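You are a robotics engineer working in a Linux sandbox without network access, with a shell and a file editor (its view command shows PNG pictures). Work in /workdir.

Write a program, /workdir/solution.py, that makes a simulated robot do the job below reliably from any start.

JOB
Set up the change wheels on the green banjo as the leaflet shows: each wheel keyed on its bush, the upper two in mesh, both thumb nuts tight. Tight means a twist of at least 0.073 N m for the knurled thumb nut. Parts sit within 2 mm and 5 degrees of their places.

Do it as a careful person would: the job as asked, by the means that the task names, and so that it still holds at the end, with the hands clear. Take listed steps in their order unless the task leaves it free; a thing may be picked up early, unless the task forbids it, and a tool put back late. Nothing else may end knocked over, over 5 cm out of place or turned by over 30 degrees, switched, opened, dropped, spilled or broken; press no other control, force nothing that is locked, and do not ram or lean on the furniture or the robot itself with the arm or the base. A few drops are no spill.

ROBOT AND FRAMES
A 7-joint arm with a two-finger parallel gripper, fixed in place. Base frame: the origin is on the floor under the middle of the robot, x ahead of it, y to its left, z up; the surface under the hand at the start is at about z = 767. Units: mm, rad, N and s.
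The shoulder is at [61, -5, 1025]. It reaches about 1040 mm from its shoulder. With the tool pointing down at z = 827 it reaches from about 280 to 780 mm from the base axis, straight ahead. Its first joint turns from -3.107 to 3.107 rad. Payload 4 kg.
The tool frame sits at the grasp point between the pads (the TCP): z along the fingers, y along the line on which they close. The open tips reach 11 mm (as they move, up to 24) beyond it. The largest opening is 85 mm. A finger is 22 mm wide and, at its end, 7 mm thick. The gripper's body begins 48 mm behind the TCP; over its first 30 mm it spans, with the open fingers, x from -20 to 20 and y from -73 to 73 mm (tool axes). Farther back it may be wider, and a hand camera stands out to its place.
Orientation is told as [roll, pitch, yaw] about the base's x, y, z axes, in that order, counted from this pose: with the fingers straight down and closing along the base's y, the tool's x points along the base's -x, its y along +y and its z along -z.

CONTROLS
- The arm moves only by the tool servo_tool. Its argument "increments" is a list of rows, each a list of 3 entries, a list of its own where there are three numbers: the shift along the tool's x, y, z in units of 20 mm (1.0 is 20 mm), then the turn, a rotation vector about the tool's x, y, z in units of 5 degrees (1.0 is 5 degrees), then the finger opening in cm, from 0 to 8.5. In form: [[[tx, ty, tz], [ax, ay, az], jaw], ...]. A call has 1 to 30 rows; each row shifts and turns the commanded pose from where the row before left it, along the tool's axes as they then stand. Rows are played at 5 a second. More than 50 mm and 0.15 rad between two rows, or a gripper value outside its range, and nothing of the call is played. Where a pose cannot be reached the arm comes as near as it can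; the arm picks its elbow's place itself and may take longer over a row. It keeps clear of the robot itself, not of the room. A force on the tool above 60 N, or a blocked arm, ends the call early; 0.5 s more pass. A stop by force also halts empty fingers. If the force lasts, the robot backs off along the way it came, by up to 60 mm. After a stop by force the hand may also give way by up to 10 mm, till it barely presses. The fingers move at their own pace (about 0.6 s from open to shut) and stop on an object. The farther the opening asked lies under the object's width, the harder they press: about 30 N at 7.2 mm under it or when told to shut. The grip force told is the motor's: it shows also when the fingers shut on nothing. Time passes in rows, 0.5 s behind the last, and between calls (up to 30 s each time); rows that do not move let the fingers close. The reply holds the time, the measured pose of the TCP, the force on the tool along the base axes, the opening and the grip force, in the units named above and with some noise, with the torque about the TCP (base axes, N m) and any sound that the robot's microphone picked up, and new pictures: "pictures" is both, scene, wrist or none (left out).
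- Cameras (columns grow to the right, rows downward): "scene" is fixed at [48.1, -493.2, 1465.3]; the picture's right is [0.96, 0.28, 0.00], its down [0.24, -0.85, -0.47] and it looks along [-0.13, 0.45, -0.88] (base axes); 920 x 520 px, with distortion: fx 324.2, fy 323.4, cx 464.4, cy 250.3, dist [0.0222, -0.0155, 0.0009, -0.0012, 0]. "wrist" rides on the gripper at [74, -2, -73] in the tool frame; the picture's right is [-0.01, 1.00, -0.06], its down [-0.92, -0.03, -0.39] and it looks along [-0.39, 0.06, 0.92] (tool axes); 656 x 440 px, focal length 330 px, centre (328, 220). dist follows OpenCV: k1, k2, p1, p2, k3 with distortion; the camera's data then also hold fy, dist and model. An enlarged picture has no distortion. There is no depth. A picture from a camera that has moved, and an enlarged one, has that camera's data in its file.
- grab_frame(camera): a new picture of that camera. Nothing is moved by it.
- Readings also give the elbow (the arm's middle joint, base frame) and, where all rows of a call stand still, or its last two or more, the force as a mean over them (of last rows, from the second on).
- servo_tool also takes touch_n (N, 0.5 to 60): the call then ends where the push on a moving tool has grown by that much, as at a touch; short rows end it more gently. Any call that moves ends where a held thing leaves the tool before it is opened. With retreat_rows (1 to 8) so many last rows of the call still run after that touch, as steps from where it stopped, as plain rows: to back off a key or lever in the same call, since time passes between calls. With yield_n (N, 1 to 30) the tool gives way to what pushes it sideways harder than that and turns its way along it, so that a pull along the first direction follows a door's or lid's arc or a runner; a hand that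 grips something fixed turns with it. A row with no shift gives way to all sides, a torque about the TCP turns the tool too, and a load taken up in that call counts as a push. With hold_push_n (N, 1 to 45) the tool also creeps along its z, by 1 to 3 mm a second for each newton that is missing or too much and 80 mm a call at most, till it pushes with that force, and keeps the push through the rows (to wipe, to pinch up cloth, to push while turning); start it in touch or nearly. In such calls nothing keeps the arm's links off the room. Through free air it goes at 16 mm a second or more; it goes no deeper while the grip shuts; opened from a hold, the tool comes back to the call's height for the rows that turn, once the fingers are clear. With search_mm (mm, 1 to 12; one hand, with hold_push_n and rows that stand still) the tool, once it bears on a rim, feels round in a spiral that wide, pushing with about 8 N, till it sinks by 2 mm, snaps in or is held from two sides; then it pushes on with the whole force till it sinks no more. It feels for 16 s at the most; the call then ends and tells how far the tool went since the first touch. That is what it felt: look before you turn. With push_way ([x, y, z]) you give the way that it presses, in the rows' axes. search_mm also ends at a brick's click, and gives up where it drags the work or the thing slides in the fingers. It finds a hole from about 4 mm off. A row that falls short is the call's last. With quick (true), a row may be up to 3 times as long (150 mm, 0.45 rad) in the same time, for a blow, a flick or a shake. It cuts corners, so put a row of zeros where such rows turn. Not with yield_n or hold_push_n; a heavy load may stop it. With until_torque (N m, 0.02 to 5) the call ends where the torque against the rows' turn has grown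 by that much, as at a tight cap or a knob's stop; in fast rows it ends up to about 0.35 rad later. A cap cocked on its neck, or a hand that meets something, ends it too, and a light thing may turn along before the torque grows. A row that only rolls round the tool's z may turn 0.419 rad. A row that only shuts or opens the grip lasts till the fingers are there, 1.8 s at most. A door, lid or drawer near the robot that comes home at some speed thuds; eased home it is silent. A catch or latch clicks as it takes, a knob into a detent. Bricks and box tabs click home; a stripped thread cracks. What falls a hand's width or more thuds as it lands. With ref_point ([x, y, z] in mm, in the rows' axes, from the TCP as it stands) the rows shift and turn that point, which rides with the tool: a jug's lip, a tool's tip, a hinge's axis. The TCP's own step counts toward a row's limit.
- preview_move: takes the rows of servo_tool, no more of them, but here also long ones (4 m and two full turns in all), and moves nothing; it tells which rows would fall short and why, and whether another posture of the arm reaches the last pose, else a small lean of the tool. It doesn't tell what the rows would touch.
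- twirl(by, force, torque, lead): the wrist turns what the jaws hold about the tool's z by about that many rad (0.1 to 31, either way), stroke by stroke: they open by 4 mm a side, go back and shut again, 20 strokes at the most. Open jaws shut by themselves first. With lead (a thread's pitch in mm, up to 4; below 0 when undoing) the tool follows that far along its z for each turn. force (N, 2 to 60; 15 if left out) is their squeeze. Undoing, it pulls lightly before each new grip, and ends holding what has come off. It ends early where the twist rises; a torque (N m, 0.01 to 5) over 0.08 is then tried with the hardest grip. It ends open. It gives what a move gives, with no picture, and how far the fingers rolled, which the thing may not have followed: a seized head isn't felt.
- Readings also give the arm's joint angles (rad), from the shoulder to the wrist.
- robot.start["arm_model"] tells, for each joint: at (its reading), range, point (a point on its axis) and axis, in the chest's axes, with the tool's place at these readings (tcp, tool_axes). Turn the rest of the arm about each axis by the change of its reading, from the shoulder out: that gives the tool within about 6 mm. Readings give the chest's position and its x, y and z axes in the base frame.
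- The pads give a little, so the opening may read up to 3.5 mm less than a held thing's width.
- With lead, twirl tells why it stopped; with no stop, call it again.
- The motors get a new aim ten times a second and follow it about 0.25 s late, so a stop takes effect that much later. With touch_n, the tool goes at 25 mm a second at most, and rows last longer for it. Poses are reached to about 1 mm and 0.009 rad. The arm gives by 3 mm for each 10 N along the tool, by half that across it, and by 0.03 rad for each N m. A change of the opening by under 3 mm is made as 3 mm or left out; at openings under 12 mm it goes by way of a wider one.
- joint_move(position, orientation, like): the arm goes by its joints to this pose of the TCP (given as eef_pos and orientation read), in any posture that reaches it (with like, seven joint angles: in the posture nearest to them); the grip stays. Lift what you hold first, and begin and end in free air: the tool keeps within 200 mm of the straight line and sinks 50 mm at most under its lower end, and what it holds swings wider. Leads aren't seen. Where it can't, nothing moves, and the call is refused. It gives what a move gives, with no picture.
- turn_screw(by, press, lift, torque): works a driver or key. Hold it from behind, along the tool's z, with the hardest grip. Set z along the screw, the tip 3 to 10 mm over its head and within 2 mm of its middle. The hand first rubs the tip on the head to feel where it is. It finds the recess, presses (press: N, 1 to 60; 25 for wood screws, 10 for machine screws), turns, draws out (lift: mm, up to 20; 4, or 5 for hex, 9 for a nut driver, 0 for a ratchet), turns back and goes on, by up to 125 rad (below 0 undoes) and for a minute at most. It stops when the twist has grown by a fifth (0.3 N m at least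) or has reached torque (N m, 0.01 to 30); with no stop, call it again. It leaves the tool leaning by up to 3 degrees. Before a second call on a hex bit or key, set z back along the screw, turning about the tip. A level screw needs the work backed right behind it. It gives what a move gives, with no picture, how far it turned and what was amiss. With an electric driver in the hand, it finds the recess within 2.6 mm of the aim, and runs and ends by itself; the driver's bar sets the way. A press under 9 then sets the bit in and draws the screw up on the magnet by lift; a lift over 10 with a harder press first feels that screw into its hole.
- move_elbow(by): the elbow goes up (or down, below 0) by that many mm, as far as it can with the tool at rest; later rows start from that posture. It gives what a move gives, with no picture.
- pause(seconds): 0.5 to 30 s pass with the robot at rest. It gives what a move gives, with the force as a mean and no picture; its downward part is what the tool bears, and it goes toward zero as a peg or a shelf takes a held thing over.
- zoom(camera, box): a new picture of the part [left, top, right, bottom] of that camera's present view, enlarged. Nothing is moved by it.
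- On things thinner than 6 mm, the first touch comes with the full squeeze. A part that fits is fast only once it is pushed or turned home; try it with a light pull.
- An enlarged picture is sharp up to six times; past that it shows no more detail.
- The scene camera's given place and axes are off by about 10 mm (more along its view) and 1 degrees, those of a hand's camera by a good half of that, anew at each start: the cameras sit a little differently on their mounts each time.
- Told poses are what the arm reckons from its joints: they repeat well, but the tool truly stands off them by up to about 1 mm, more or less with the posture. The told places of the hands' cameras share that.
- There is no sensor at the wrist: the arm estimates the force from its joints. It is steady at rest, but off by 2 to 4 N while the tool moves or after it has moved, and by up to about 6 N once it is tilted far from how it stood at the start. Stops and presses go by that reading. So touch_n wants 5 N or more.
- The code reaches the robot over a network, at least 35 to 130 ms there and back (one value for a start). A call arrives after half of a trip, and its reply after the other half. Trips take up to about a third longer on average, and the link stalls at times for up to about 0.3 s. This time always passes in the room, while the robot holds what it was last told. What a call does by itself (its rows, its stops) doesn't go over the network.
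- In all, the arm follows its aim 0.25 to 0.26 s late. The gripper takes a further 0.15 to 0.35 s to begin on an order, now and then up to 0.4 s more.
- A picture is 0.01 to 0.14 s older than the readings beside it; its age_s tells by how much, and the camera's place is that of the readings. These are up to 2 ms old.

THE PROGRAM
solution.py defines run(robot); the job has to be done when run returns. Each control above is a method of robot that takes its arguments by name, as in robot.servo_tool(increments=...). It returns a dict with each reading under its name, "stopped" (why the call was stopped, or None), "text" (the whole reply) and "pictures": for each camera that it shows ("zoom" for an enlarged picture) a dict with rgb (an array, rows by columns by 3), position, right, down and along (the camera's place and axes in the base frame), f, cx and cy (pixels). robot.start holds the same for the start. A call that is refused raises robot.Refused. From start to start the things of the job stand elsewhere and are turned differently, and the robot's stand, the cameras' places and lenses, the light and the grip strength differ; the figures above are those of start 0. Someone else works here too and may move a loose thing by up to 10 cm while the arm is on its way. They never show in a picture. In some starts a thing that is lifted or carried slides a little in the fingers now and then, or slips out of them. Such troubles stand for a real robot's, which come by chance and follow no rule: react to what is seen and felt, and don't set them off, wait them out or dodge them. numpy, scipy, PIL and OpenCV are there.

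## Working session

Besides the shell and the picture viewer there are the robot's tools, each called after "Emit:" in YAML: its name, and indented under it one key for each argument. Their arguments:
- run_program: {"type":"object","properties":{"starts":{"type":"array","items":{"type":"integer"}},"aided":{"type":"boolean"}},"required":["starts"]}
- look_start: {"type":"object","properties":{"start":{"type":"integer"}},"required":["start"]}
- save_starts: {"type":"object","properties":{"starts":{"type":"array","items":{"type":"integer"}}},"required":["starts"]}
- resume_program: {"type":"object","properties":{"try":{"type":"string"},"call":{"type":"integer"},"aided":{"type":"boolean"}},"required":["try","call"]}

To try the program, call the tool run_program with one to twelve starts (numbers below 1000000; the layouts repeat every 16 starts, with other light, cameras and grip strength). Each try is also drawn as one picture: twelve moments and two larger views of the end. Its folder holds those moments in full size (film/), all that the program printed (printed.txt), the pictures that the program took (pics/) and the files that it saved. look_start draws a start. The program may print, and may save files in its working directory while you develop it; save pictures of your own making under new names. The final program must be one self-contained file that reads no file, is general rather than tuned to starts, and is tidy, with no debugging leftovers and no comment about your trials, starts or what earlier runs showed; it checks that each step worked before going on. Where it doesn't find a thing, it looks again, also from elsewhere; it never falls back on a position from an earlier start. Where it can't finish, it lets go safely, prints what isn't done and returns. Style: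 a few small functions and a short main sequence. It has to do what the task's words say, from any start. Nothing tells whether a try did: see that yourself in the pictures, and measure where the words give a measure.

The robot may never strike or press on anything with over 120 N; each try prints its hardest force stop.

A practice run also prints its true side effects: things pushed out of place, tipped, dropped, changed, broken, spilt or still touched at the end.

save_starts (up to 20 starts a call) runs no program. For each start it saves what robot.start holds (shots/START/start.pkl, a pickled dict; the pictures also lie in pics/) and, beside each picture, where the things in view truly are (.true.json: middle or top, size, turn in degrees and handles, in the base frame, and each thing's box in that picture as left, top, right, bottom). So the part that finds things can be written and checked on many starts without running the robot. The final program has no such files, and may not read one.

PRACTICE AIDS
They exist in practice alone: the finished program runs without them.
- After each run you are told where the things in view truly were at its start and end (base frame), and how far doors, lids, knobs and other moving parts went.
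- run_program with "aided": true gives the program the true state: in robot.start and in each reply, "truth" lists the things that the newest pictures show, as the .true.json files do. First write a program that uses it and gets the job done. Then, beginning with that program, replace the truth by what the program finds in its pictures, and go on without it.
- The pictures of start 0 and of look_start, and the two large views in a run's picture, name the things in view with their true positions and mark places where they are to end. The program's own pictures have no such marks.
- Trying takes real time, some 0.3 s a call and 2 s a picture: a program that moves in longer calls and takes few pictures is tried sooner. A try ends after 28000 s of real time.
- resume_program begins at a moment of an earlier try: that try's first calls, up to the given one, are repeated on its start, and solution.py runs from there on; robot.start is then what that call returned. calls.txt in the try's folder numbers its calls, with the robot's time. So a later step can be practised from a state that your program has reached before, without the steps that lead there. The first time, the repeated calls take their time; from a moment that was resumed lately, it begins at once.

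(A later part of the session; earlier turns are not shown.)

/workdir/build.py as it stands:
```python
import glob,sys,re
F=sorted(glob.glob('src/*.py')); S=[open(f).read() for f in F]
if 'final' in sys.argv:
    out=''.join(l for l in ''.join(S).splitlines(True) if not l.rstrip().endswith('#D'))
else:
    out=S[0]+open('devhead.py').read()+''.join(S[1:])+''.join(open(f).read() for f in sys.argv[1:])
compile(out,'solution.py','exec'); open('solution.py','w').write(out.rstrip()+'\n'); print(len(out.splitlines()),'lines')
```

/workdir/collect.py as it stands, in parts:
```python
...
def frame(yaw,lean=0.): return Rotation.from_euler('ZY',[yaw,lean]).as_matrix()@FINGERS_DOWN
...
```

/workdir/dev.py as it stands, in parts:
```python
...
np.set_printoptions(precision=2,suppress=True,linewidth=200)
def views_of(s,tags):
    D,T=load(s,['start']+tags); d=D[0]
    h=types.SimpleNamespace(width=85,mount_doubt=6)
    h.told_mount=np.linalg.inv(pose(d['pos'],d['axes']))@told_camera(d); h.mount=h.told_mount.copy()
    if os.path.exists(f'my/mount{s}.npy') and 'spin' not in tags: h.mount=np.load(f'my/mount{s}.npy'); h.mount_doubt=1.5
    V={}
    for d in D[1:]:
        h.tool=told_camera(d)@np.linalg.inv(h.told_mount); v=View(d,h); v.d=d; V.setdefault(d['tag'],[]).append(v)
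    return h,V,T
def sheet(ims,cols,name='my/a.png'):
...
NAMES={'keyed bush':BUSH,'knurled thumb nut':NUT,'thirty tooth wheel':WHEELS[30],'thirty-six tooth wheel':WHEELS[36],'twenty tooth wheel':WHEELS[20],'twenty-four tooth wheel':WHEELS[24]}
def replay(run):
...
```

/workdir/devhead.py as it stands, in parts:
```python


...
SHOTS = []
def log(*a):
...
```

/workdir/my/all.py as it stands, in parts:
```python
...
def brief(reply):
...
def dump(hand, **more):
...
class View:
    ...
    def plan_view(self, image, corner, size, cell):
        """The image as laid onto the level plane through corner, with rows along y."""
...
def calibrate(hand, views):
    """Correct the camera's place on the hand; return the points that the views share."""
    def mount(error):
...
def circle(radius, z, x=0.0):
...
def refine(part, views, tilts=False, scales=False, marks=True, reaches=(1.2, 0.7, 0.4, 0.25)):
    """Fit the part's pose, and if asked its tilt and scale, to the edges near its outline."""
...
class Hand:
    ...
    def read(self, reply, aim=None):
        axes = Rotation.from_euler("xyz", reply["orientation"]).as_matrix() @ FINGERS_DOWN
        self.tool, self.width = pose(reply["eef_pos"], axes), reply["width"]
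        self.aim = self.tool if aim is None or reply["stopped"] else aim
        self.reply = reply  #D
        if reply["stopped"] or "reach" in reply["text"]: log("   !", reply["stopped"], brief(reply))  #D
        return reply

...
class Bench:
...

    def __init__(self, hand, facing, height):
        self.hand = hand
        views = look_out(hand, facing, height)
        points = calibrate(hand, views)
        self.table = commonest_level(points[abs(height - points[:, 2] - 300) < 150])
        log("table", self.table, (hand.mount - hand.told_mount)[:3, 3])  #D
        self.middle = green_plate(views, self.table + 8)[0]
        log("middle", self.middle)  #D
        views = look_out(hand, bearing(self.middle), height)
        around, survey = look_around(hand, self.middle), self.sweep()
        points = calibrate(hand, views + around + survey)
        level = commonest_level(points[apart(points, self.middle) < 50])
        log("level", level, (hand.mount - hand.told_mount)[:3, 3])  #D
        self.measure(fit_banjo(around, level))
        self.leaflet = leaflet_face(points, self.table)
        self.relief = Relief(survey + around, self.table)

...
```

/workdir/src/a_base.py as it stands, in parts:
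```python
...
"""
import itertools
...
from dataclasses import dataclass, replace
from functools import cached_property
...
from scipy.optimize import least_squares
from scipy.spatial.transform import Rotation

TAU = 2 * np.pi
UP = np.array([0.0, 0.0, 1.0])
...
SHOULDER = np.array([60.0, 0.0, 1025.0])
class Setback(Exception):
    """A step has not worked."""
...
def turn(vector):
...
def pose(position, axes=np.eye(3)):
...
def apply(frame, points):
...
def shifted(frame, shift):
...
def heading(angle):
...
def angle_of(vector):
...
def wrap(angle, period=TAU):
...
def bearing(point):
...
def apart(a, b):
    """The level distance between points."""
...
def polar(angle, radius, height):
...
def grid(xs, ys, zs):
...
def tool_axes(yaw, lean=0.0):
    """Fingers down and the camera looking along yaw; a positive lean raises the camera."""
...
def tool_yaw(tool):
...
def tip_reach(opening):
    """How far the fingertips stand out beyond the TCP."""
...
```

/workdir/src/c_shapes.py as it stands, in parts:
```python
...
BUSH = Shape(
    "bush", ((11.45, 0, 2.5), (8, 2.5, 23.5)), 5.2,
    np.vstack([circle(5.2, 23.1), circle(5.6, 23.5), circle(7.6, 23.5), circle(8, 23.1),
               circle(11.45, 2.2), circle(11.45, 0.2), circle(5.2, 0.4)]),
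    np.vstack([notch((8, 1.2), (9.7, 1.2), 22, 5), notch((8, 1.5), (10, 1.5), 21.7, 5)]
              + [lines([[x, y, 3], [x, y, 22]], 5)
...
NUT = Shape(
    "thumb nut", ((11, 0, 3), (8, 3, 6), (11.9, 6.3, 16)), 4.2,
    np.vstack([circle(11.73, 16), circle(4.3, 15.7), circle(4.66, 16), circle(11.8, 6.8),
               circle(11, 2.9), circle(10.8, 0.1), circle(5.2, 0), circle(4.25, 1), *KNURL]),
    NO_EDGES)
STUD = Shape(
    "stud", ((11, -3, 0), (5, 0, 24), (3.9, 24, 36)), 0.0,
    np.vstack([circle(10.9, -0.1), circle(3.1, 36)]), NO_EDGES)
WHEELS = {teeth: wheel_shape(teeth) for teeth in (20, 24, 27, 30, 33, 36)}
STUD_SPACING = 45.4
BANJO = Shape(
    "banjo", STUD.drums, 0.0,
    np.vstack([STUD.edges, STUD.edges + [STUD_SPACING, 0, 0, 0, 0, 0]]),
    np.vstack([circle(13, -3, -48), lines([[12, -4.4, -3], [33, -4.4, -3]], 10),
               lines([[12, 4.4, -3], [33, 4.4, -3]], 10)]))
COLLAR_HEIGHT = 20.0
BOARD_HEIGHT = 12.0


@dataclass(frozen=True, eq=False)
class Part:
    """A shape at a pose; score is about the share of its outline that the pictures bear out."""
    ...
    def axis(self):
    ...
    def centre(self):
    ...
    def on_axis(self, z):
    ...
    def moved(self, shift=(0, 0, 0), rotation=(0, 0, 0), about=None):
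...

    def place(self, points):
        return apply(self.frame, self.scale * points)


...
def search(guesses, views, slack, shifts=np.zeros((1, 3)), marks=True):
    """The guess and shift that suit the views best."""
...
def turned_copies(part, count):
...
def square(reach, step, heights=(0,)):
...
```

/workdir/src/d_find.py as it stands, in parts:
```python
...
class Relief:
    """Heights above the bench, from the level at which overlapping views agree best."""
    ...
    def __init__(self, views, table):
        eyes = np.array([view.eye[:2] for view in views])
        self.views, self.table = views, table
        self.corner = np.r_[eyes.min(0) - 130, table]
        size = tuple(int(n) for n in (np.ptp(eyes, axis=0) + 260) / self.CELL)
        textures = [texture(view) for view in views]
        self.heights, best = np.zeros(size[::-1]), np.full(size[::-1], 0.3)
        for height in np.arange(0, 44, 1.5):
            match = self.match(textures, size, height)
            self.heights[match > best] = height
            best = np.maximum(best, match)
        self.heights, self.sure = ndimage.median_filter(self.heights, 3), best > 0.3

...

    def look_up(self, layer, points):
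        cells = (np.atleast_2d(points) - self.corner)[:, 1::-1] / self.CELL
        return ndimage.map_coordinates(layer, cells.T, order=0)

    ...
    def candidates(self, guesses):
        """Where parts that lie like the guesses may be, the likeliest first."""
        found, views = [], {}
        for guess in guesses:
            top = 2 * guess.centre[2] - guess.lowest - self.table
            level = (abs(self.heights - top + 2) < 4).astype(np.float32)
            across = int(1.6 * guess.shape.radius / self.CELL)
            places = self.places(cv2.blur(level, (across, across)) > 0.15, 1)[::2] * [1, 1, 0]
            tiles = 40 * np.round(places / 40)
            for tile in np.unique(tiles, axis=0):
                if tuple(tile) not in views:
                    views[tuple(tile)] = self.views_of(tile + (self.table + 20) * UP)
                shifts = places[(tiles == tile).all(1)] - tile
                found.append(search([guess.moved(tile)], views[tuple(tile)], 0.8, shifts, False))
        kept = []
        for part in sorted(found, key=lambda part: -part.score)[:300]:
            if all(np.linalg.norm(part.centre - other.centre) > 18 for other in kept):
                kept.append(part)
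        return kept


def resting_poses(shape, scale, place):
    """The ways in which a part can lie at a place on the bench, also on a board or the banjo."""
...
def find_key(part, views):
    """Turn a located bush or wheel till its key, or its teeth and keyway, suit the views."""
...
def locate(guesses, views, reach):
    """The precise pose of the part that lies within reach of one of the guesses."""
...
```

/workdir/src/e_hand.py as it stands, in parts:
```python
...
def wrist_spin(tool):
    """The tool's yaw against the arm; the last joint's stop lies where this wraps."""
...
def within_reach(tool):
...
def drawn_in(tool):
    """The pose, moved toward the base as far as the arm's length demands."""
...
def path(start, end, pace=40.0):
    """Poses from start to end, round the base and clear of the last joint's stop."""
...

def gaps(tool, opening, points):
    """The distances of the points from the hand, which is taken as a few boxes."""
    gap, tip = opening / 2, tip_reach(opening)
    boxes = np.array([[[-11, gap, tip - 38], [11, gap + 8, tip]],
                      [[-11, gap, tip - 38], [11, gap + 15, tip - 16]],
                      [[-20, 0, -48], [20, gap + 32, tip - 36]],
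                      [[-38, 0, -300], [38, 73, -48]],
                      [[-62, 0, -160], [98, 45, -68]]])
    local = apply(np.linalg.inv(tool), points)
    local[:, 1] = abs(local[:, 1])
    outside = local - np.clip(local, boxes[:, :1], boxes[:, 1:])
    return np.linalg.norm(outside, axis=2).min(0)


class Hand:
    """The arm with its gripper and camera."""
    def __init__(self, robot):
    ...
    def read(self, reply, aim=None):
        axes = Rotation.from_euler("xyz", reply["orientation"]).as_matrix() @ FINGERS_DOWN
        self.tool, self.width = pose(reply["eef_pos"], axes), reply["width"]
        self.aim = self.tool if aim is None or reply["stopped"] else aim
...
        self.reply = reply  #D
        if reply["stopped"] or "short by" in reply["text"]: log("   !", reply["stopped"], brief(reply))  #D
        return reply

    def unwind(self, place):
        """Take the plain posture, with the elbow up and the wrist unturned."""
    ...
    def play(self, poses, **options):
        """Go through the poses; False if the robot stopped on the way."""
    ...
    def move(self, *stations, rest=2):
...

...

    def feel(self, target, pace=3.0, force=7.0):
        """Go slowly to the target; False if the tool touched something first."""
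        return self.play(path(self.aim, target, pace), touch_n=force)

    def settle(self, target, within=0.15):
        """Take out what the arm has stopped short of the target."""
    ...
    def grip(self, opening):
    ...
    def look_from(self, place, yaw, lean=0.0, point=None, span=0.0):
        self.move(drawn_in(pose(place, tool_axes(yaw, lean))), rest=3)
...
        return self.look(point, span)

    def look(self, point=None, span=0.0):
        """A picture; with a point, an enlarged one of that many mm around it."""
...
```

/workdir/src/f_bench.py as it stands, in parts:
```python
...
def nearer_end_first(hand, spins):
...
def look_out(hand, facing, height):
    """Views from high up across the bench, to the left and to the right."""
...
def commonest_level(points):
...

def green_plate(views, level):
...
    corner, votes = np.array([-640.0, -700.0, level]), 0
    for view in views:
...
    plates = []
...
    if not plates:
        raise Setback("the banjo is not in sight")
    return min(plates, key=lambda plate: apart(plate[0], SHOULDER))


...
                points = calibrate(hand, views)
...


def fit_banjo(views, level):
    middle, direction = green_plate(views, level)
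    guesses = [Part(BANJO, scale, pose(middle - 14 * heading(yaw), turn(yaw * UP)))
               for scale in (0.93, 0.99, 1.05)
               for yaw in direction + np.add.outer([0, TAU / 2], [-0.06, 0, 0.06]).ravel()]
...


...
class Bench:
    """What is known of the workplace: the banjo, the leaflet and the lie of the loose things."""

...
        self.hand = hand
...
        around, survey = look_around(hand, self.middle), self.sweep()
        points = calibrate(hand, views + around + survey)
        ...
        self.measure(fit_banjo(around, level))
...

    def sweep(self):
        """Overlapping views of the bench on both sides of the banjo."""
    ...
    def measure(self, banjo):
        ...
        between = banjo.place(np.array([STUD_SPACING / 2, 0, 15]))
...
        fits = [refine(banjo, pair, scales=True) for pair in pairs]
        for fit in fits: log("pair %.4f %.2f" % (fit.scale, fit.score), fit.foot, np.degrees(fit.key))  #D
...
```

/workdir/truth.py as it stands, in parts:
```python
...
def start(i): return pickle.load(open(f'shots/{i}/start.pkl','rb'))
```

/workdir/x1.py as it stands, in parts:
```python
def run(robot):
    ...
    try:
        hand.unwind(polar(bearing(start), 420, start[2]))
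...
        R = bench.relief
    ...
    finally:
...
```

```bash
cd /workdir && python - <<'E'
p='src/e_hand.py'; s=open(p).read()
s=s.replace('''        self.aim = self.tool if aim is None or reply["stopped"] else aim
''','''        self.aim = self.tool if aim is None or reply["stopped"] else aim
        self.elbow_swing = abs(reply["joint angles"][2])
''')
s=s.replace('''or "reach" in reply["text"]: log''','''or "short by" in reply["text"]: log''')
s=s.replace('''    def feel(self''','''    def raise_elbow(self):
        """Turns of the wrist swing the elbow out, toward the walls and off the usual posture."""
        if self.elbow_swing > 0.4:
            self.read(self.robot.move_elbow(by=200), self.aim)

    def feel(self''')
s=s.replace('''        self.move(drawn_in(pose(place, tool_axes(yaw, lean))), rest=3)
''','''        self.move(drawn_in(pose(place, tool_axes(yaw, lean))), rest=3)
        self.raise_elbow()
''')
open(p,'w').write(s)
p='src/a_base.py'; s=open(p).read()
s=s.replace("import itertools\n","import itertools\nfrom contextlib import suppress\n")
open(p,'w').write(s)
p='src/f_bench.py'; s=open(p).read()
a=s.index("def green_plate"); b=s.index("def fit_banjo")
s=s[:a]+'''def green_plate(views, level):
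    """The middle and direction of the long green plate that the views show at this level."""
    corner, votes = np.array([-640.0, -700.0, level]), 0
    for view in views:
        red, green, blue = cv2.split(cv2.blur(view.rgb, (3, 3)) + np.float32(8))
        greenish = (green > 1.1 * red) & (green ** 2 > 1.1 * red * blue)
        votes += view.plan_view((greenish - np.float32(0.4)) * view.clear, corner, (700, 700), 2)
    near = cv2.circle(np.zeros((700, 700), np.uint8), (350, 350), 380, 1, -1)
    mask = cv2.morphologyEx(near * (votes > 0.7), cv2.MORPH_CLOSE, np.ones((5, 5)))
    cv2.imwrite(f"green{len(SHOTS)}.png", mask * 255)  #D
    plates = []
    for blob in cv2.findContours(mask, cv2.RETR_EXTERNAL, cv2.CHAIN_APPROX_SIMPLE)[0]:
        (x, y), (a, b), angle = cv2.minAreaRect(2 * blob)
        if 130 < max(a, b) < 230 and 50 < min(a, b) < 110 and cv2.contourArea(2 * blob) > a * b / 2:
            plates.append((corner + [x, y, 0], np.radians(angle + 90 * (b > a))))
    if not plates:
        raise Setback("the banjo is not in sight")
    return min(plates, key=lambda plate: apart(plate[0], SHOULDER))


def face_banjo(hand, start):
    """Turn toward the banjo; return its rough middle and the views from high in front of it."""
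    for facing in (bearing(start), 0.0, -0.7, 0.7):
        with suppress(Setback):
            for _ in range(3):
                views = look_out(hand, facing, start[2])
                points = calibrate(hand, views)
                level = commonest_level(points[abs(start[2] - points[:, 2] - 300) < 150])
                log("facing", facing, level, (hand.mount - hand.told_mount)[:3, 3])  #D
                middle = green_plate(views, level + 5)[0]
                if abs(bearing(middle) - facing) < 0.15:
                    return middle, views
                facing = bearing(middle)
    raise Setback("the banjo is nowhere in sight")


'''+s[b:]
a=s.index("    def __init__(self, hand, facing"); b=s.index("        around, survey =")
s=s[:a]+'''    def __init__(self, hand, start):
        self.hand = hand
        self.middle, views = face_banjo(hand, start)
        self.table = self.middle[2] - BOARD_HEIGHT
'''+s[b:]
a=s.index("        pairs = [[self.hand.look_from"); b=s.index("        fits = [refine(banjo")
s=s[:a]+'''        spins = nearer_end_first(self.hand, np.linspace(0.8, TAU - 0.8, 4))
        pairs = [[self.hand.look_from(between + turn(yaw * UP) @ [35, side, 70], yaw, 0.3, between, 110)
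                  for side in (-50, 50)] for yaw in bearing(between) + spins]
'''+s[b:]
open(p,'w').write(s)
p='x1.py'; s=open(p).read()
s=s.replace("Bench(hand, bearing(start), start[2])","Bench(hand, start)").replace("        dump(hand)","        dump(hand, **(dict(table=bench.table, scale=bench.scale, banjo=bench.banjo.frame, leaflet=bench.leaflet) if 'bench' in dir() else {}))")
open(p,'w').write(s)
E
python build.py x1.py
```

```text
845 lines
```

Emit:
run_program:
  starts: [9,15,4]
  aided: true

```text
start 9: the program ran to its end; ended at 167 s after 122 calls; force stops 0; side effects: none; picture: runs/015_start9/film.png
truly, at the start (base frame, mm): gear banjo middle [540.0, 70.0, 731.0], turned 10.0 degrees; keyed bush middle [508.0, -130.0, 727.0], turned -163.0 degrees; keyed bush middle [541.0, -265.0, 727.0], turned -72.0 degrees; thirty tooth wheel middle [592.0, 355.0, 716.0], turned -177.0 degrees; twenty-four tooth wheel middle [582.0, -124.0, 720.0], turned 47.0 degrees; twenty tooth wheel middle [524.0, 262.0, 720.0], turned 159.0 degrees; thirty-six tooth wheel middle [669.0, 324.0, 720.0], turned 166.0 degrees; knurled thumb nut middle [620.0, -281.0, 723.0], turned -51.0 degrees; knurled thumb nut middle [646.0, -108.0, 723.0], turned -54.0 degrees; bush and nut board middle [610.0, -201.0, 713.0], turned -84.0 degrees
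truly, at the end (base frame, mm): gear banjo middle [540.0, 70.0, 731.0], turned 10.0 degrees; keyed bush middle [508.0, -130.0, 727.0], turned -163.0 degrees; keyed bush middle [541.0, -265.0, 727.0], turned -72.0 degrees; thirty tooth wheel middle [592.0, 355.0, 716.0], turned -177.0 degrees; twenty-four tooth wheel middle [582.0, -124.0, 720.0], turned 47.0 degrees; twenty tooth wheel middle [524.0, 262.0, 720.0], turned 159.0 degrees; thirty-six tooth wheel middle [669.0, 324.0, 720.0], turned 166.0 degrees; knurled thumb nut middle [620.0, -281.0, 723.0], turned -51.0 degrees; knurled thumb nut middle [646.0, -108.0, 723.0], turned -54.0 degrees; twenty-seven tooth wheel middle [564.0, 199.0, 720.0], turned -78.0 degrees; change wheel board middle [609.0, 245.0, 713.0], turned -92.0 degrees; change wheel train leaflet middle [868.0, -15.0, 839.0], turned -89.0 degrees; thirty-three tooth wheel middle [676.0, -194.0, 720.0], turned -78.0 degrees; bush and nut board middle [610.0, -201.0, 713.0], turned -84.0 degrees
facing -0.85 704.23 [ 1.91 -0.79  1.93]
facing 0.0 709.05 [ 2.93 -0.44  6.14]
level 721.91 [ 2.14 -0.68  1.48]
green [539.15  71.23 721.91] 0.2 0.56 [525.43  68.49 723.91]
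pair 0.9682 0.76 [526.14  68.07 724.68] 10.1
pair 0.9697 0.77 [526.05  67.99 724.52] 10.13
pair 0.9717 0.76 [526.16  68.04 724.19] 10.11
pair 0.9737 0.75 [526.22  68.04 724.04] 10.18
banjo 0.9742 0.9707 0.74 [526.13  68.04 724.4 ] 704.99
leaflet 304 208 [-0.87 -0.01  0.5 ] [288.69 166.1    5.59]
TRUE 0.98 [704.0, 758.0] [540.0, 70.0, 731.0] 10.0 [539.51  70.44 724.4 ] [-0.11, 1.005, -0.379, 1.124, 0.11, 1.271, 2.314] 161.2

start 15: the program ran to its end; ended at 158 s after 103 calls; force stops 0; side effects: none; picture: runs/015_start15/film.png
truly, at the start (base frame, mm): gear banjo middle [537.0, 112.0, 714.0], turned 178.0 degrees; keyed bush middle [547.0, 1.0, 698.0], turned 19.0 degrees; keyed bush middle [513.0, -77.0, 710.0], turned -174.0 degrees; thirty tooth wheel middle [534.0, 390.0, 703.0], turned 66.0 degrees; twenty-four tooth wheel middle [633.0, -2.0, 703.0], turned 178.0 degrees; twenty tooth wheel middle [478.0, 372.0, 703.0], turned -114.0 degrees; thirty-six tooth wheel middle [640.0, 380.0, 703.0], turned -2.0 degrees; knurled thumb nut middle [600.0, -76.0, 706.0], turned -124.0 degrees; knurled thumb nut middle [672.0, 7.0, 706.0], turned 142.0 degrees; bush and nut board middle [609.0, -94.0, 696.0], turned -79.0 degrees; thirty-three tooth wheel middle [672.0, -81.0, 703.0], turned -73.0 degrees; twenty-seven tooth wheel middle [515.0, 277.0, 703.0], turned -74.0 degrees; change wheel train leaflet middle [834.0, 54.0, 805.0], turned -88.0 degrees; change wheel board middle [556.0, 324.0, 696.0], turned -88.0 degrees
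truly, at the end (base frame, mm): gear banjo middle [537.0, 112.0, 714.0], turned 178.0 degrees; keyed bush middle [547.0, 1.0, 698.0], turned 19.0 degrees; keyed bush middle [513.0, -77.0, 710.0], turned -174.0 degrees; thirty tooth wheel middle [534.0, 390.0, 703.0], turned 66.0 degrees; twenty-four tooth wheel middle [633.0, -2.0, 703.0], turned 178.0 degrees; twenty tooth wheel middle [478.0, 372.0, 703.0], turned -114.0 degrees; thirty-six tooth wheel middle [640.0, 380.0, 703.0], turned -2.0 degrees; knurled thumb nut middle [600.0, -76.0, 706.0], turned -124.0 degrees; knurled thumb nut middle [672.0, 7.0, 706.0], turned 142.0 degrees; twenty-seven tooth wheel middle [515.0, 277.0, 703.0], turned -74.0 degrees; change wheel board middle [556.0, 324.0, 696.0], turned -88.0 degrees; thirty-three tooth wheel middle [672.0, -81.0, 703.0], turned -73.0 degrees; bush and nut board middle [609.0, -94.0, 696.0], turned -79.0 degrees; change wheel train leaflet middle [834.0, 54.0, 805.0], turned -88.0 degrees
facing 0.12 708.32 [ 3.8  -1.93  0.21]
level 704.66 [ 4.54 -2.21  3.09]
green [538.   108.   704.66] 3.14 0.6 [550.47 110.16 706.66]
pair 0.9413 0.76 [550.83 110.34 707.78] 177.96
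pair 0.9412 0.75 [550.95 109.63 706.8 ] 177.81
pair 0.9415 0.72 [550.71 109.4  706.47] 178.01
pair 0.9465 0.75 [550.32 110.33 705.27] 177.88
banjo 0.9432 0.9414 0.47 [550.86 109.69 706.69] 687.87
leaflet 392 288 [-0.84 -0.02  0.54] [374.23 118.78   5.58]
TRUE 0.94 [687.0, 740.0] [537.0, 112.0, 714.0] 178.0 [537.69 110.19 706.69] [0.021, 0.99, -0.244, 1.19, 0.002, 1.196, 2.386] 152.8

start 4: the program ran to its end; ended at 169 s after 119 calls; force stops 0; side effects: none; picture: runs/015_start4/film.png
truly, at the start (base frame, mm): gear banjo middle [487.0, -483.0, 705.0], turned -37.0 degrees; keyed bush middle [419.0, -605.0, 690.0], turned -92.0 degrees; keyed bush middle [273.0, -736.0, 701.0], turned 143.0 degrees; thirty tooth wheel middle [639.0, -245.0, 691.0], turned 108.0 degrees; twenty-four tooth wheel middle [379.0, -594.0, 695.0], turned -126.0 degrees; twenty tooth wheel middle [573.0, -297.0, 695.0], turned 136.0 degrees; thirty-six tooth wheel middle [682.0, -315.0, 695.0], turned -175.0 degrees; knurled thumb nut middle [261.0, -675.0, 698.0], turned 175.0 degrees; knurled thumb nut middle [289.0, -597.0, 698.0], turned -175.0 degrees; bush and nut board middle [305.0, -629.0, 688.0], turned -155.0 degrees; thirty-three tooth wheel middle [332.0, -686.0, 695.0], turned -149.0 degrees; twenty-seven tooth wheel middle [553.0, -366.0, 695.0], turned -114.0 degrees
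truly, at the end (base frame, mm): gear banjo middle [487.0, -483.0, 705.0], turned -37.0 degrees; keyed bush middle [419.0, -605.0, 690.0], turned -92.0 degrees; keyed bush middle [273.0, -736.0, 701.0], turned 143.0 degrees; thirty tooth wheel middle [639.0, -245.0, 691.0], turned 108.0 degrees; twenty-four tooth wheel middle [379.0, -594.0, 695.0], turned -126.0 degrees; twenty tooth wheel middle [573.0, -297.0, 695.0], turned 136.0 degrees; thirty-six tooth wheel middle [682.0, -315.0, 695.0], turned -175.0 degrees; knurled thumb nut middle [261.0, -675.0, 698.0], turned 175.0 degrees; knurled thumb nut middle [289.0, -597.0, 698.0], turned -175.0 degrees; twenty-seven tooth wheel middle [553.0, -366.0, 695.0], turned -114.0 degrees; change wheel board middle [613.0, -357.0, 688.0], turned -128.0 degrees; change wheel train leaflet middle [598.0, -688.0, 803.0], turned -138.0 degrees; bush and nut board middle [305.0, -629.0, 688.0], turned -155.0 degrees; thirty-three tooth wheel middle [332.0, -686.0, 695.0], turned -149.0 degrees
facing -1.23 688.38 [-3.45  3.43 -3.46]
facing -0.85 684.05 [-2.23  2.84  1.11]
level 696.44 [-3.81  3.22 -4.75]
green [ 486.68 -482.76  696.44] 2.5 0.61 [ 476.98 -474.36  698.44]
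pair 0.9253 0.72 [ 476.44 -475.26  698.58] -37.15
pair 0.9250 0.77 [ 476.39 -475.36  698.82] -37.18
pair 0.9253 0.78 [ 476.37 -474.95  698.85] -37.23
pair 0.9306 0.67 [ 476.22 -475.07  698.71] -37.13
banjo 0.9326 0.9253 0.71 [ 476.4  -475.17  698.82] 680.31
leaflet 276 204 [-0.57  0.61  0.55] [241.22 104.71   5.68]
TRUE 0.93 [679.0, 731.0] [487.0, -483.0, 705.0] -37.0 [ 486.72 -483.01  698.82] [-1.035, 1.222, -0.367, 0.702, 0.133, 1.463, 2.335] 162.1
```

```bash
cd /workdir; python - <<'E'
from dev import *
ims=[]
for s in (9,15,4):
    im=cv2.imread(f'runs/015_start{s}/relief.png'); c=np.zeros((960,900,3),np.uint8); c[:im.shape[0],:im.shape[1]]=im[:960,:900]; print(im.shape); ims.append(cv2.resize(c,None,fx=.55,fy=.55,interpolation=cv2.INTER_AREA))
sheet(ims,3)
E
```

```text
(817, 471, 3)
(814, 459, 3)
(577, 725, 3)
```

View /workdir/my/a.png

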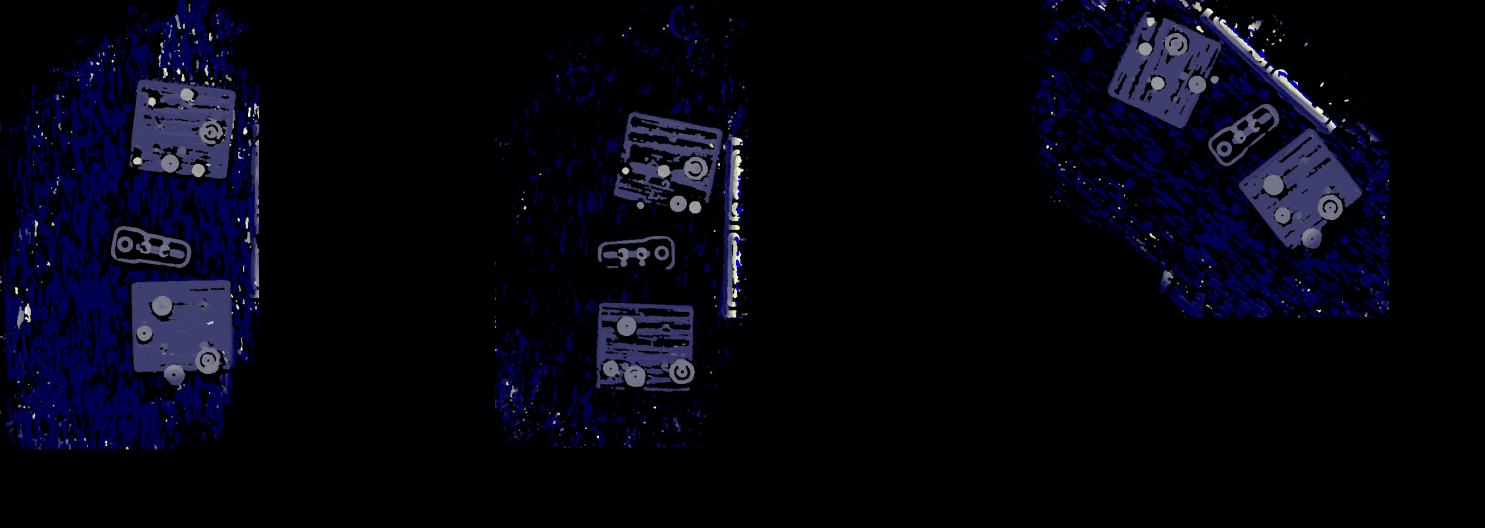

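```bash
cd /workdir && python - <<'E'
p='src/d_find.py'; s=open(p).read()
s=s.replace("self.heights, self.sure = ndimage.median_filter(self.heights, 3), best > 0.3","self.heights = ndimage.median_filter(self.heights, 3)")
s=s.replace("eyes.min(0) - 130","eyes.min(0) - 170").replace("+ 260) / self.CELL","+ 340) / self.CELL")
a=s.index("    def look_up"); b=s.index("    def views_of")
s=s[:a]+'''    def tops(self, mask=True):
        """Points on whatever stands above the bench."""
        rows, columns = np.nonzero(mask & (self.heights > 4))
        return self.corner + np.c_[self.CELL * columns, self.CELL * rows, self.heights[rows, columns]]

    def forget(self, part):
        rows, columns = np.indices(self.heights.shape)
        away = apart(self.CELL * np.dstack([columns, rows]), (part.centre - self.corner)[:2])
        under = away < part.shape.radius + 6
        self.heights[under] = np.minimum(self.heights[under], part.lowest - self.table)

'''+s[b:]
s=s.replace('''            places = self.places(cv2.blur(level, (across, across)) > 0.15, 1)[::2] * [1, 1, 0]
''','''            rows, columns = np.nonzero(cv2.blur(level, (across, across)) > 0.15)
            cells = np.c_[columns, rows, 0 * rows][(rows + columns) % 2 == 0]
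            places = self.corner * [1, 1, 0] + self.CELL * cells
''').replace("def tops(self, mask=True)","def tops(self)").replace("np.nonzero(mask & (self.heights > 4))","np.nonzero(self.heights > 4)")
open(p,'w').write(s)
p='src/c_shapes.py'; s=open(p).read()
s=s.replace('''    def place(self, points):''','''    def carried(self, motion):
        return replace(self, frame=motion @ self.frame)

    def place(self, points):''')
open(p,'w').write(s)
p='src/f_bench.py'; s=open(p).read()
s=s.replace("        self.hand = hand\n        self.middle","        self.hand, self.fitted = hand, ([], [])\n        self.middle")
s=s.rstrip()+'''

    def stud(self, index):
        along = index * STUD_SPACING * self.scale * heading(self.banjo.key)
        return replace(self.banjo.moved(along), shape=STUD)

    def lying_at(self, shape, place):
        return resting_poses(shape, self.scale, np.r_[place[:2], self.table])

    def above(self, tool):
        """The pose at the height at which a held part clears everything but the leaflet."""
        return shifted(tool, (self.table + 108 - tool[2, 3]) * UP)

    def obstacles(self, part):
        """Points on the other things that the hand could meet when it is at the part."""
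        rims = [other.place(circle(other.shape.radius, other.shape.height)[:, :3])
                for index in (0, 1) for other in [self.stud(index), *self.fitted[index]]]
        points = np.vstack([self.relief.tops()[::3], *rims])
        away, rise = apart(points, part.centre), points[:, 2] - part.lowest
        points = points[(away > part.shape.radius * self.scale + 4.5) & (rise > 3) & (rise > away / 4 - 15)]
        return np.vstack([points, self.leaflet[apart(self.leaflet, part.centre) < 300]])

    def travel(self, target):
        """Go up and across, to above the target."""
        stations = [self.above(self.hand.aim), self.above(target)]
        if min(room(tool, self.hand.jaw, self.leaflet) for tool in path(*stations)) < 20:
            stations[1:1] = [pose(polar(bearing(tool[:3, 3]), 500, tool[2, 3]), tool[:3, :3])
                             for tool in stations]
        self.hand.move(*stations, rest=3)
        self.hand.raise_elbow()

    def examine(self, shape, place):
        """Go and see how a part of this shape lies near the place."""
        yaw = bearing(place) + nearer_end_first(self.hand, (0.8, -0.8))[0]
        self.hand.jaw = 85
        self.travel(drawn_in(self.above(pose(place + 10 * heading(yaw), tool_axes(yaw)))))
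        view = self.hand.look(place, 2 * shape.radius + 30)
        part = locate(self.lying_at(shape, place), [view], 10)
        log("examine", shape.name, place, part.centre - place, "tilt", np.degrees(part.tilt), "score", part.score)  #D
        return part

    def find(self, shape):
        """A loose part of this shape; the bench is surveyed anew if none is where it was."""
        for tries in (1, 3, 6):
            guesses = [guess for guess in self.relief.candidates(self.lying_at(shape, np.zeros(3)))
                       if all(apart(guess.centre, self.stud(index).foot) > 8 for index in (0, 1))]
            for guess in guesses[:tries]:
                part = self.examine(shape, guess.centre)
                if part.score > SURE:
                    return part
            self.relief = Relief(self.sweep(), self.table)
        raise Setback(f"no loose {shape.name} is in sight")


'''
open(p,'w').write(s)
p='src/e_hand.py'; s=open(p).read()
s=s.replace('''def gaps(tool, opening, points):
    """The distances of the points from the hand, which is taken as a few boxes."""''','''def room(tool, opening, points):
    """The gap between the hand, taken as a few boxes, and the points; below 0 if they meet."""''')
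s=s.replace('''    return np.linalg.norm(outside, axis=2).min(0)
''','''    gaps = np.r_[np.linalg.norm(outside, axis=2).min(0), [100] * 3]
    return np.sort(gaps)[:3].mean() - 0.05 * (gaps == 0).sum()
''')
open(p,'w').write(s)
p='src/c_shapes.py'; s=open(p).read()
s=s.replace("BOARD_HEIGHT = 12.0\n","BOARD_HEIGHT = 12.0\nSURE = 0.5  # the score from which a fit is believed\n")
open(p,'w').write(s)
E
cat > src/g_handle.py <<'E'
# ---------------------------------------------------------------- picking up

LEANS = (0.0, 0.13, -0.13, 0.27, -0.27, -0.63, 0.98)


def open_for(part):
    return 2 * part.shape.radius * part.scale + 6


def square_grips(part):
    """Tool axes for which the pads meet the part's rim, clear of a key and each on two teeth."""
    if abs(part.axis[2]) < 0.5:
        return [tool_axes(angle_of(part.axis) + half) for half in (0, TAU / 2)]
    if part.shape is BUSH:
        angles = np.add.outer([0, TAU / 2], [-0.5, -0.25, 0, 0.25, 0.5]).ravel()
    else:
        count = part.shape.teeth or 24
        angles = TAU / 4 + (np.arange(count) + 0.5) * TAU / count
    upper_face = part.frame[:3, :3] * [1, np.sign(part.axis[2]), np.sign(part.axis[2])]
    return [upper_face @ tool_axes(angle) for angle in angles]


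def off_the_ground(tool, part):
    """The pose, raised as far as the fingertips need to clear what the part lies on."""
    tips = apply(tool, grid([-11, 11], [0], [tip_reach(open_for(part) - 8)]))
    return shifted(tool, max(part.lowest + 2.2 - tips[:, 2].min(), 0) * UP)


def grasp_pose(part, axes):
    height, depth = {BUSH: (21, 8), NUT: (11, 5)}.get(part.shape, (5, 4))
    tips = part.on_axis(height) + depth * axes[:, 2]
    return off_the_ground(pose(tips - tip_reach(open_for(part) - 8) * axes[:, 2], axes), part)


def unease(bench, tool, opening, obstacles):
    """A cost that grows as the pose leaves less room and lies farther round from the present one."""
    if not (within_reach(tool) and within_reach(bench.above(tool))):
        return np.inf
    gap, spin = room(tool, opening, obstacles), wrist_spin(tool) - wrist_spin(bench.hand.aim)
    return np.interp(gap, [-20, 0, 1.5, 4, 12], [60, 10, 4, 1, 0]) + 0.1 * abs(spin)


def best_seat(bench, held, seats, obstacles):
    """The cost of the handiest seat for a part that is held like this, and that seat."""
    return min(((unease(bench, seat.frame @ np.linalg.inv(held.frame), open_for(held), obstacles), seat)
                for seat in seats), key=lambda option: option[0])


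def righting_lean(held):
    """The lean that sets the held part down most nearly upright, and the quarter turns then left."""
    upright = np.arctan2(held.axis[0], -held.axis[2])
    for quarters in (0, 1, -1, 2):
        lean = wrap(upright + quarters * TAU / 4)
        if min(LEANS) - 0.2 < lean < max(LEANS) + 0.2:
            return np.clip(lean, min(LEANS), max(LEANS)), abs(quarters)


def is_square(held):
    return held.axis[2] < -np.cos(0.09)


def best_grasp(bench, part, seats):
    """The grasp that leaves room, and needs the fewest new grips on the way to a seat."""
    def cost(tool):
        held = part.carried(np.linalg.inv(tool))
        onward = 4 + 3 * righting_lean(held)[1]
        if is_square(held):
            onward = min(onward, best_seat(bench, held, seats, by_seat)[0])
        return unease(bench, tool, open_for(part), by_part) + onward + np.arccos(-tool[2, 2].clip(-1))

    by_part, by_seat = bench.obstacles(part), bench.obstacles(seats[0])
    grasp = min((grasp_pose(part, axes @ turn([0, lean, 0]))
                 for axes in square_grips(part) for lean in LEANS), key=cost)
    log("grasp", part.shape.name, "spin", wrist_spin(grasp), "lean", np.arcsin(grasp[2, 0]), "room", room(grasp, open_for(part), by_part), "cost", cost(grasp))  #D
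    if cost(grasp) > 40:
        raise Setback(f"the fingers cannot get at the {part.shape.name}")
    return grasp


def look_again(hand, part, reach=4):
    """A part that is about where it is thought to be, measured from where the hand is."""
    view = hand.look(part.centre, 2 * part.shape.radius + part.shape.height / 2 + 2 * reach)
    seen = locate([part], [view], reach)
    log("  again", seen.centre - part.centre, "key", np.degrees(wrap(seen.key - part.key)), "score", seen.score)  #D
    if seen.score < 0.8 * SURE:
        raise Setback(f"the {part.shape.name} is not where it was")
    return seen


def look_at_held(hand):
    """Measure how the held part sits in the fingers."""
    part = hand.held.carried(hand.tool)
    view = hand.look(part.centre, 2 * part.shape.radius + part.shape.height / 2 + 4)
    part = hand.held.carried(view.tool)
    swung = [part.moved(rotation=angle * view.tool[:3, 1]) for angle in np.linspace(-0.3, 0.3, 9)]
    slides = grid(np.arange(-6, 6.1, 0.6), [-1, 0, 1], np.arange(-4, 8, 1.0)) @ view.tool[:3, :3].T
    seen = refine(search(swung, [view], 0.4, slides, False), [view], tilts=True, marks=False)
    seen = refine(find_key(seen, [view]), [view], tilts=True, reaches=(0.4, 0.25))
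    new = seen.carried(np.linalg.inv(view.tool)); log("  held", new.centre, new.centre - hand.held.centre, "tilt", np.degrees(new.axis[:2]), "key", np.degrees(wrap(seen.key - part.key)), "score", seen.score, "w", hand.width)  #D
    if hand.width < 10 or seen.score < 0.6 * SURE:
        raise Setback(f"the {part.shape.name} is not in the fingers")
    hand.held = seen.carried(np.linalg.inv(view.tool))


def close_on(hand, part):
    hand.grip(0)
    if not 0.6 < hand.width / (2 * part.shape.radius * part.scale) < 1.1:
        raise Setback(f"the fingers have missed the {part.shape.name}")
    hand.held = part.carried(np.linalg.inv(hand.tool))


def let_go(hand):
    hand.grip(hand.width + 7)
    hand.held = None


def pick_up(bench, part, seats):
    hand = bench.hand
    grasp = best_grasp(bench, part, seats)
    for _ in range(3):
        hand.jaw = open_for(part)
        bench.travel(grasp)
        part = look_again(hand, part)
        grasp = best_grasp(bench, part, seats)
        if np.linalg.norm(grasp[:3, :3] - hand.aim[:3, :3]) < 0.5:
            break
    hand.move(bench.above(grasp), rest=0)
    if not hand.feel(grasp, 5.0) and hand.tool[2, 3] > grasp[2, 3] + 2:
        raise Setback(f"the fingers met something beside the {part.shape.name}")
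    close_on(hand, part)
    bench.relief.forget(part)
    hand.move(bench.above(grasp))
    look_at_held(hand)


def free_spot(bench):
    """A place on the bare bench near the banjo, with room to turn a part over."""
    spots = np.r_[bench.middle[:2], bench.table] + square(160, 10)
    free = KDTree(bench.relief.tops()[:, :2]).query(spots[:, :2], 12)[0][:, -1]
    merit = np.minimum(free, 70) - 0.12 * abs(apart(spots, SHOULDER) - 470)
    return spots[np.argmax(merit - 100 * (apart(spots, bench.middle) > 190))]


def set_down(bench):
    """Put the held part on the bare bench, as nearly upright as the hand can lean."""
    hand, spot = bench.hand, free_spot(bench)
    options = []
    for spin in (1.2, 1.6, 2.0, -2.0, -1.6, -1.2):
        tool = pose(spot, tool_axes(bearing(spot) + spin, righting_lean(hand.held)[0]))
        part = hand.held.carried(tool)
        shift = spot - [*part.centre[:2], part.lowest]
        options.append(off_the_ground(shifted(tool, shift), part.moved(shift)))
    obstacles = bench.obstacles(part.moved(shift))
    tool = min(options, key=lambda tool: unease(bench, tool, open_for(part), obstacles))
    log("set down", spot, wrist_spin(tool), righting_lean(hand.held), room(tool, open_for(part), obstacles))  #D
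    bench.travel(tool)
    hand.feel(tool, 5.0)
    part = hand.held.carried(hand.tool)
    let_go(hand)
    hand.move(hand.aim, rest=6)
    hand.move(bench.above(tool))
    return part


def fetch(bench, seats):
    """Get a loose part squarely into the fingers; return the seat that suits that grip."""
    hand, shape = bench.hand, seats[0].shape
    part = bench.find(shape)
    for _ in range(6):
        pick_up(bench, part, seats)
        cost, seat = best_seat(bench, hand.held, seats, bench.obstacles(seats[0]))
        if is_square(hand.held) and cost < 5:
            return seat
        part = bench.examine(shape, set_down(bench).centre)
        if part.score < 0.8 * SURE:
            break
    raise Setback(f"the {shape.name} could not be gripped squarely")


E
sed -i 's/^from scipy.spatial.transform/from scipy.spatial import KDTree\nfrom scipy.spatial.transform/' src/a_base.py
cat > src/h_steps.py <<'E'
# ---------------------------------------------------------------- fitting

def look_down_at(bench, part, axes):
    """Measure a part on the banjo from nearly straight above, past whatever the hand holds."""
    hand = bench.hand
    bench.travel(pose(part.centre + (hand.mount[0, 3] - 35) * heading(tool_yaw(axes)), axes))
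    return look_again(hand, part, 2)


def bring_over(bench, seat, height):
    """Line the held part up with its seat, that high above it; return the tool's pose at the seat."""
    hand = bench.hand
    tool = seat.frame @ np.linalg.inv(hand.held.frame)
    hand.move(shifted(tool, (hand.aim[2, 3] - tool[2, 3]) * UP), rest=0)
    if not hand.feel(shifted(tool, height * UP), 5.0):
        raise Setback(f"the {seat.shape.name} met something above its seat")
    look_at_held(hand)
    tool = seat.frame @ np.linalg.inv(hand.held.frame)
    hand.move(shifted(tool, height * UP))
    hand.settle(shifted(tool, height * UP))
    return shifted(hand.aim, (tool[2, 3] - hand.tool[2, 3]) * UP)


def slide_home(hand, tool):
    """Lower the held part to its seat, feeling for the way in where it lands on a rim."""
    home = hand.feel(shifted(tool, 0.8 * UP), 2.0)
    log("slide", home, hand.tool[:3, 3] - tool[:3, 3], hand.reply["ft_force"])  #D
    if not home and hand.tool[2, 3] > tool[2, 3] + 2.5:
        hand.play([hand.aim] * 3, hold_push_n=8, search_mm=2)
        log("search", hand.tool[:3, 3] - tool[:3, 3], brief(hand.reply))  #D
        hand.aim = hand.tool
    if hand.tool[2, 3] > tool[2, 3] + 2.5:
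        raise Setback(f"the {hand.held.shape.name} would not slide on")


def seat_on(base, shape, height, key):
    return Part(shape, base.scale, pose(base.on_axis(height), turn(key * UP)))


def confirm(bench, index, seat):
    """See that the part sits in its seat."""
    seen = look_down_at(bench, seat, tool_axes(tool_yaw(bench.hand.aim)))
    if np.linalg.norm(seen.foot - seat.foot) > 2:
        raise Setback(f"the {seat.shape.name} is not down on its seat")
    bench.fitted[index].append(seen)


def fit_bush(bench, index):
    hand = bench.hand
    seat = fetch(bench, turned_copies(seat_on(bench.stud(index), BUSH, 0, 0), 12))
    stud = look_down_at(bench, bench.stud(index), seat.frame[:3, :3] @ hand.held.frame[:3, :3].T)
    seat = seat_on(stud, BUSH, 0, seat.key)
    slide_home(hand, bring_over(bench, seat, STUD.height * bench.scale + 3))
    let_go(hand)
    confirm(bench, index, seat)


def fit_wheel(bench, index, teeth):
    hand, bush = bench.hand, bench.fitted[index][0]
    height = 2.5 + 10 * (len(bench.fitted[index]) - 1)
    seat = fetch(bench, [seat_on(bush, WHEELS[teeth], height, bush.key)])
    bush = look_down_at(bench, bush, seat.frame[:3, :3] @ hand.held.frame[:3, :3].T)
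    seat = seat_on(bush, seat.shape, height, bush.key)
    slide_home(hand, bring_over(bench, seat, (BUSH.height - height) * bench.scale + 3))
    let_go(hand)
    confirm(bench, index, seat)


E
cat > x3.py <<'E'
def run(robot):
    hand = Hand(robot)
    start = hand.tool[:3, 3]
    try:
        hand.unwind(polar(bearing(start), 420, start[2]))
        bench = Bench(hand, start)
        fit_bush(bench, 0); fit_bush(bench, 1)
        fit_wheel(bench, 0, 30); fit_wheel(bench, 1, 20); fit_wheel(bench, 0, 24)
    finally:
        dump(hand, **(dict(table=bench.table, scale=bench.scale, banjo=bench.banjo.frame, leaflet=bench.leaflet) if 'bench' in dir() else {}))
E
python build.py x3.py && python - <<'E'
from dev import *
import time
h,V,D=replay('015_start15')
b=Bench.__new__(Bench); b.hand=h; h.aim=V[-1].tool; b.fitted=([],[]); b.table=D['table']; b.scale=D['scale']; b.banjo=Part(BANJO,b.scale,D['banjo']); b.leaflet=D['leaflet']; b.middle=b.banjo.place(np.array([14.,0,0]))
t=time.time(); b.relief=Relief(V[-40:-8],b.table); print(time.time()-t)
for sh in NAMES.values():
    t=time.time(); C=b.relief.candidates(b.lying_at(sh,np.zeros(3))); print(sh.name,[(c.centre.round(),round(c.score,2)) for c in C[:3]],round(time.time()-t,1))
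    t=time.time(); best_grasp(b,C[0],turned_copies(seat_on(b.stud(0),sh,0,0),1 if sh.teeth else 12)); print(round(time.time()-t,1))
print(free_spot(b))
E
```

```text
1151 lines
6.715972900390625
bush [(array([512., -79., 710.]), np.float64(0.59)), (array([547.,  -1., 699.]), np.float64(0.58)), (array([770., -74., 715.]), np.float64(0.53))] 12.9
grasp bush spin 3.81 lean 0.0 room 30.11 cost 0.17
0.1
thumb nut [(array([601., -77., 707.]), np.float64(0.62)), (array([671.,   5., 707.]), np.float64(0.58)), (array([512., -79., 711.]), np.float64(0.44))] 14.5
grasp thumb nut spin 4.99 lean 0.0 room 11.07 cost 0.18
0.2
30 tooth wheel [(array([535., 389., 704.]), np.float64(0.66)), (array([479., 370., 704.]), np.float64(0.48)), (array([672., -84., 704.]), np.float64(0.46))] 4.3
grasp 30 tooth wheel spin 2.66 lean 0.0 room 12.08 cost 0.51
0.1
36 tooth wheel [(array([641., 378., 704.]), np.float64(0.66)), (array([632.,  -4., 704.]), np.float64(0.45)), (array([479., 370., 704.]), np.float64(0.44))] 2.1
grasp 36 tooth wheel spin 3.35 lean 0.0 room 11.11 cost 1.23
0.1
20 tooth wheel [(array([479., 370., 704.]), np.float64(0.74)), (array([632.,  -4., 704.]), np.float64(0.55)), (array([672., -84., 704.]), np.float64(0.48))] 4.7
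grasp 20 tooth wheel spin 2.89 lean 0.0 room 7.89 cost 1.4
0.0
24 tooth wheel [(array([632.,  -4., 704.]), np.float64(0.73)), (array([516., 275., 704.]), np.float64(0.55)), (array([676.,   8., 708.]), np.float64(0.45))] 4.4
grasp 24 tooth wheel spin 3.28 lean 0.0 room 17.17 cost 0.46
0.1
[387.69 210.19 687.87]
```

Emit:
run_program:
  starts: [1]
  aided: true

```text
start 1: the program crashed; ended at 216 s after 129 calls; force stops 0; side effects: none; picture: runs/016_start1/film.png
truly, at the start (base frame, mm): gear banjo middle [543.0, 146.0, 717.0], turned 14.0 degrees; keyed bush middle [550.0, -31.0, 713.0], turned 57.0 degrees; keyed bush middle [547.0, -104.0, 713.0], turned -93.0 degrees; thirty tooth wheel middle [562.0, 405.0, 707.0], turned 167.0 degrees; twenty-four tooth wheel middle [625.0, -115.0, 707.0], turned -122.0 degrees; twenty tooth wheel middle [622.0, 329.0, 707.0], turned 24.0 degrees; thirty-six tooth wheel middle [636.0, 401.0, 707.0], turned 83.0 degrees; knurled thumb nut middle [728.0, -4.0, 710.0], turned -179.0 degrees; knurled thumb nut middle [565.0, -156.0, 710.0], turned 95.0 degrees; twenty-seven tooth wheel middle [517.0, 281.0, 707.0], turned -77.0 degrees; change wheel board middle [562.0, 326.0, 699.0], turned -91.0 degrees
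truly, at the end (base frame, mm): gear banjo middle [543.0, 146.0, 717.0], turned 14.0 degrees; keyed bush middle [530.0, 142.0, 722.0], turned 103.0 degrees; thirty tooth wheel middle [562.0, 405.0, 707.0], turned 167.0 degrees; twenty tooth wheel middle [622.0, 329.0, 707.0], turned 24.0 degrees; thirty-six tooth wheel middle [636.0, 401.0, 707.0], turned 83.0 degrees; knurled thumb nut middle [728.0, -4.0, 710.0], turned -179.0 degrees; knurled thumb nut middle [565.0, -156.0, 710.0], turned 95.0 degrees; twenty-seven tooth wheel middle [517.0, 281.0, 707.0], turned -77.0 degrees; change wheel board middle [562.0, 326.0, 699.0], turned -91.0 degrees; bush and nut board middle [642.0, -102.0, 699.0], turned -84.0 degrees; thirty-three tooth wheel middle [707.0, -95.0, 707.0], turned -78.0 degrees; change wheel train leaflet middle [870.0, 83.0, 815.0], turned -83.0 degrees
score 0.56 w 15.2
   settle [-0.03  0.69  0.13]
   settle [-0.13 -0.41  0.43]
   settle [-0.43 -0.41 -0.67]
   settle [0.87 0.29 0.33]
   ! stopped in row 5: the force on the tool changed by as much as was asked; the commanded pose now lies on the row's line, as far along as the tool got eef_pos: [533.8, 143.5, 778.9] | ft_force: [-0.5, -2.2, -1.3] | ft_torque: [0.33, 0.18, 0.11] | width: 15.2 | finger_force: 37.0 | joint angles: [0.922, 1.019, 1.072, 1.698, -0.976, 1.051, -0.737] | joints allow a turn about the tool's z of: [2.443, -5.411] | stopped in row 5: the force on the tool changed by as much as was asked; the commanded pose now lies on the row's line, as far along as the tool got
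slide False [ 0.87  0.79 34.63] [-0.5, -2.2, -1.3]
   ! stopped in row 3: it sank and bears again, or is held from two sides; the commanded pose is now the measured one eef_pos: [529.2, 142.6, 745.0] | ft_force: [-0.3, 0.1, 1.1] | mean force: [-1.16, -1.22, 4.1] | ft_torque: [0.04, 0.25, 0.25] | width: 15.2 | finger_force: 36.9 | joint angles: [0.885, 1.056, 1.004, 1.721, -1.03, 0.99, -0.698] | joints allow a turn about the tool's z of: [2.443, -5.411] | the tool went since the first touch: [-4.5, -0.9, -33.8] | stopped in row 3: it sank and bears again, or is held from two sides; the commanded pose is now the measured one
search [-3.73 -0.11  0.73] eef_pos: [529.2, 142.6, 745.0] | ft_force: [-0.3, 0.1, 1.1] | mean force: [-1.16, -1.22, 4.1] | ft_torque: [0.04, 0.25, 0.25] | width: 15.2 | finger_force: 36.9 | joint angles: [0.885, 1.056, 1.004, 1.721, -1.03, 0.99, -0.698] | joints allow a turn about the tool's z of: [2.443, -5.411] | the tool went since the first touch: [-4.5, -0.9, -33.8] | stopped in row 3: it sank and bears again, or is held from two sides; the commanded pose is now the measured one
  again [-2.69 -0.64  0.52] key 131.77 score 0.67
Traceback (most recent call last):
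  File "solution.py", line 1148, in run
    fit_bush(bench, 0); fit_bush(bench, 1)
    ~~~~~~~~^^^^^^^^^^
  File "solution.py", line 1128, in fit_bush
    confirm(bench, index, seat)
    ~~~~~~~^^^^^^^^^^^^^^^^^^^^
  File "solution.py", line 1117, in confirm
    raise Setback(f"the {seat.shape.name} is not down on its seat")
<run_path>.Setback: the bush is not down on its seat
```

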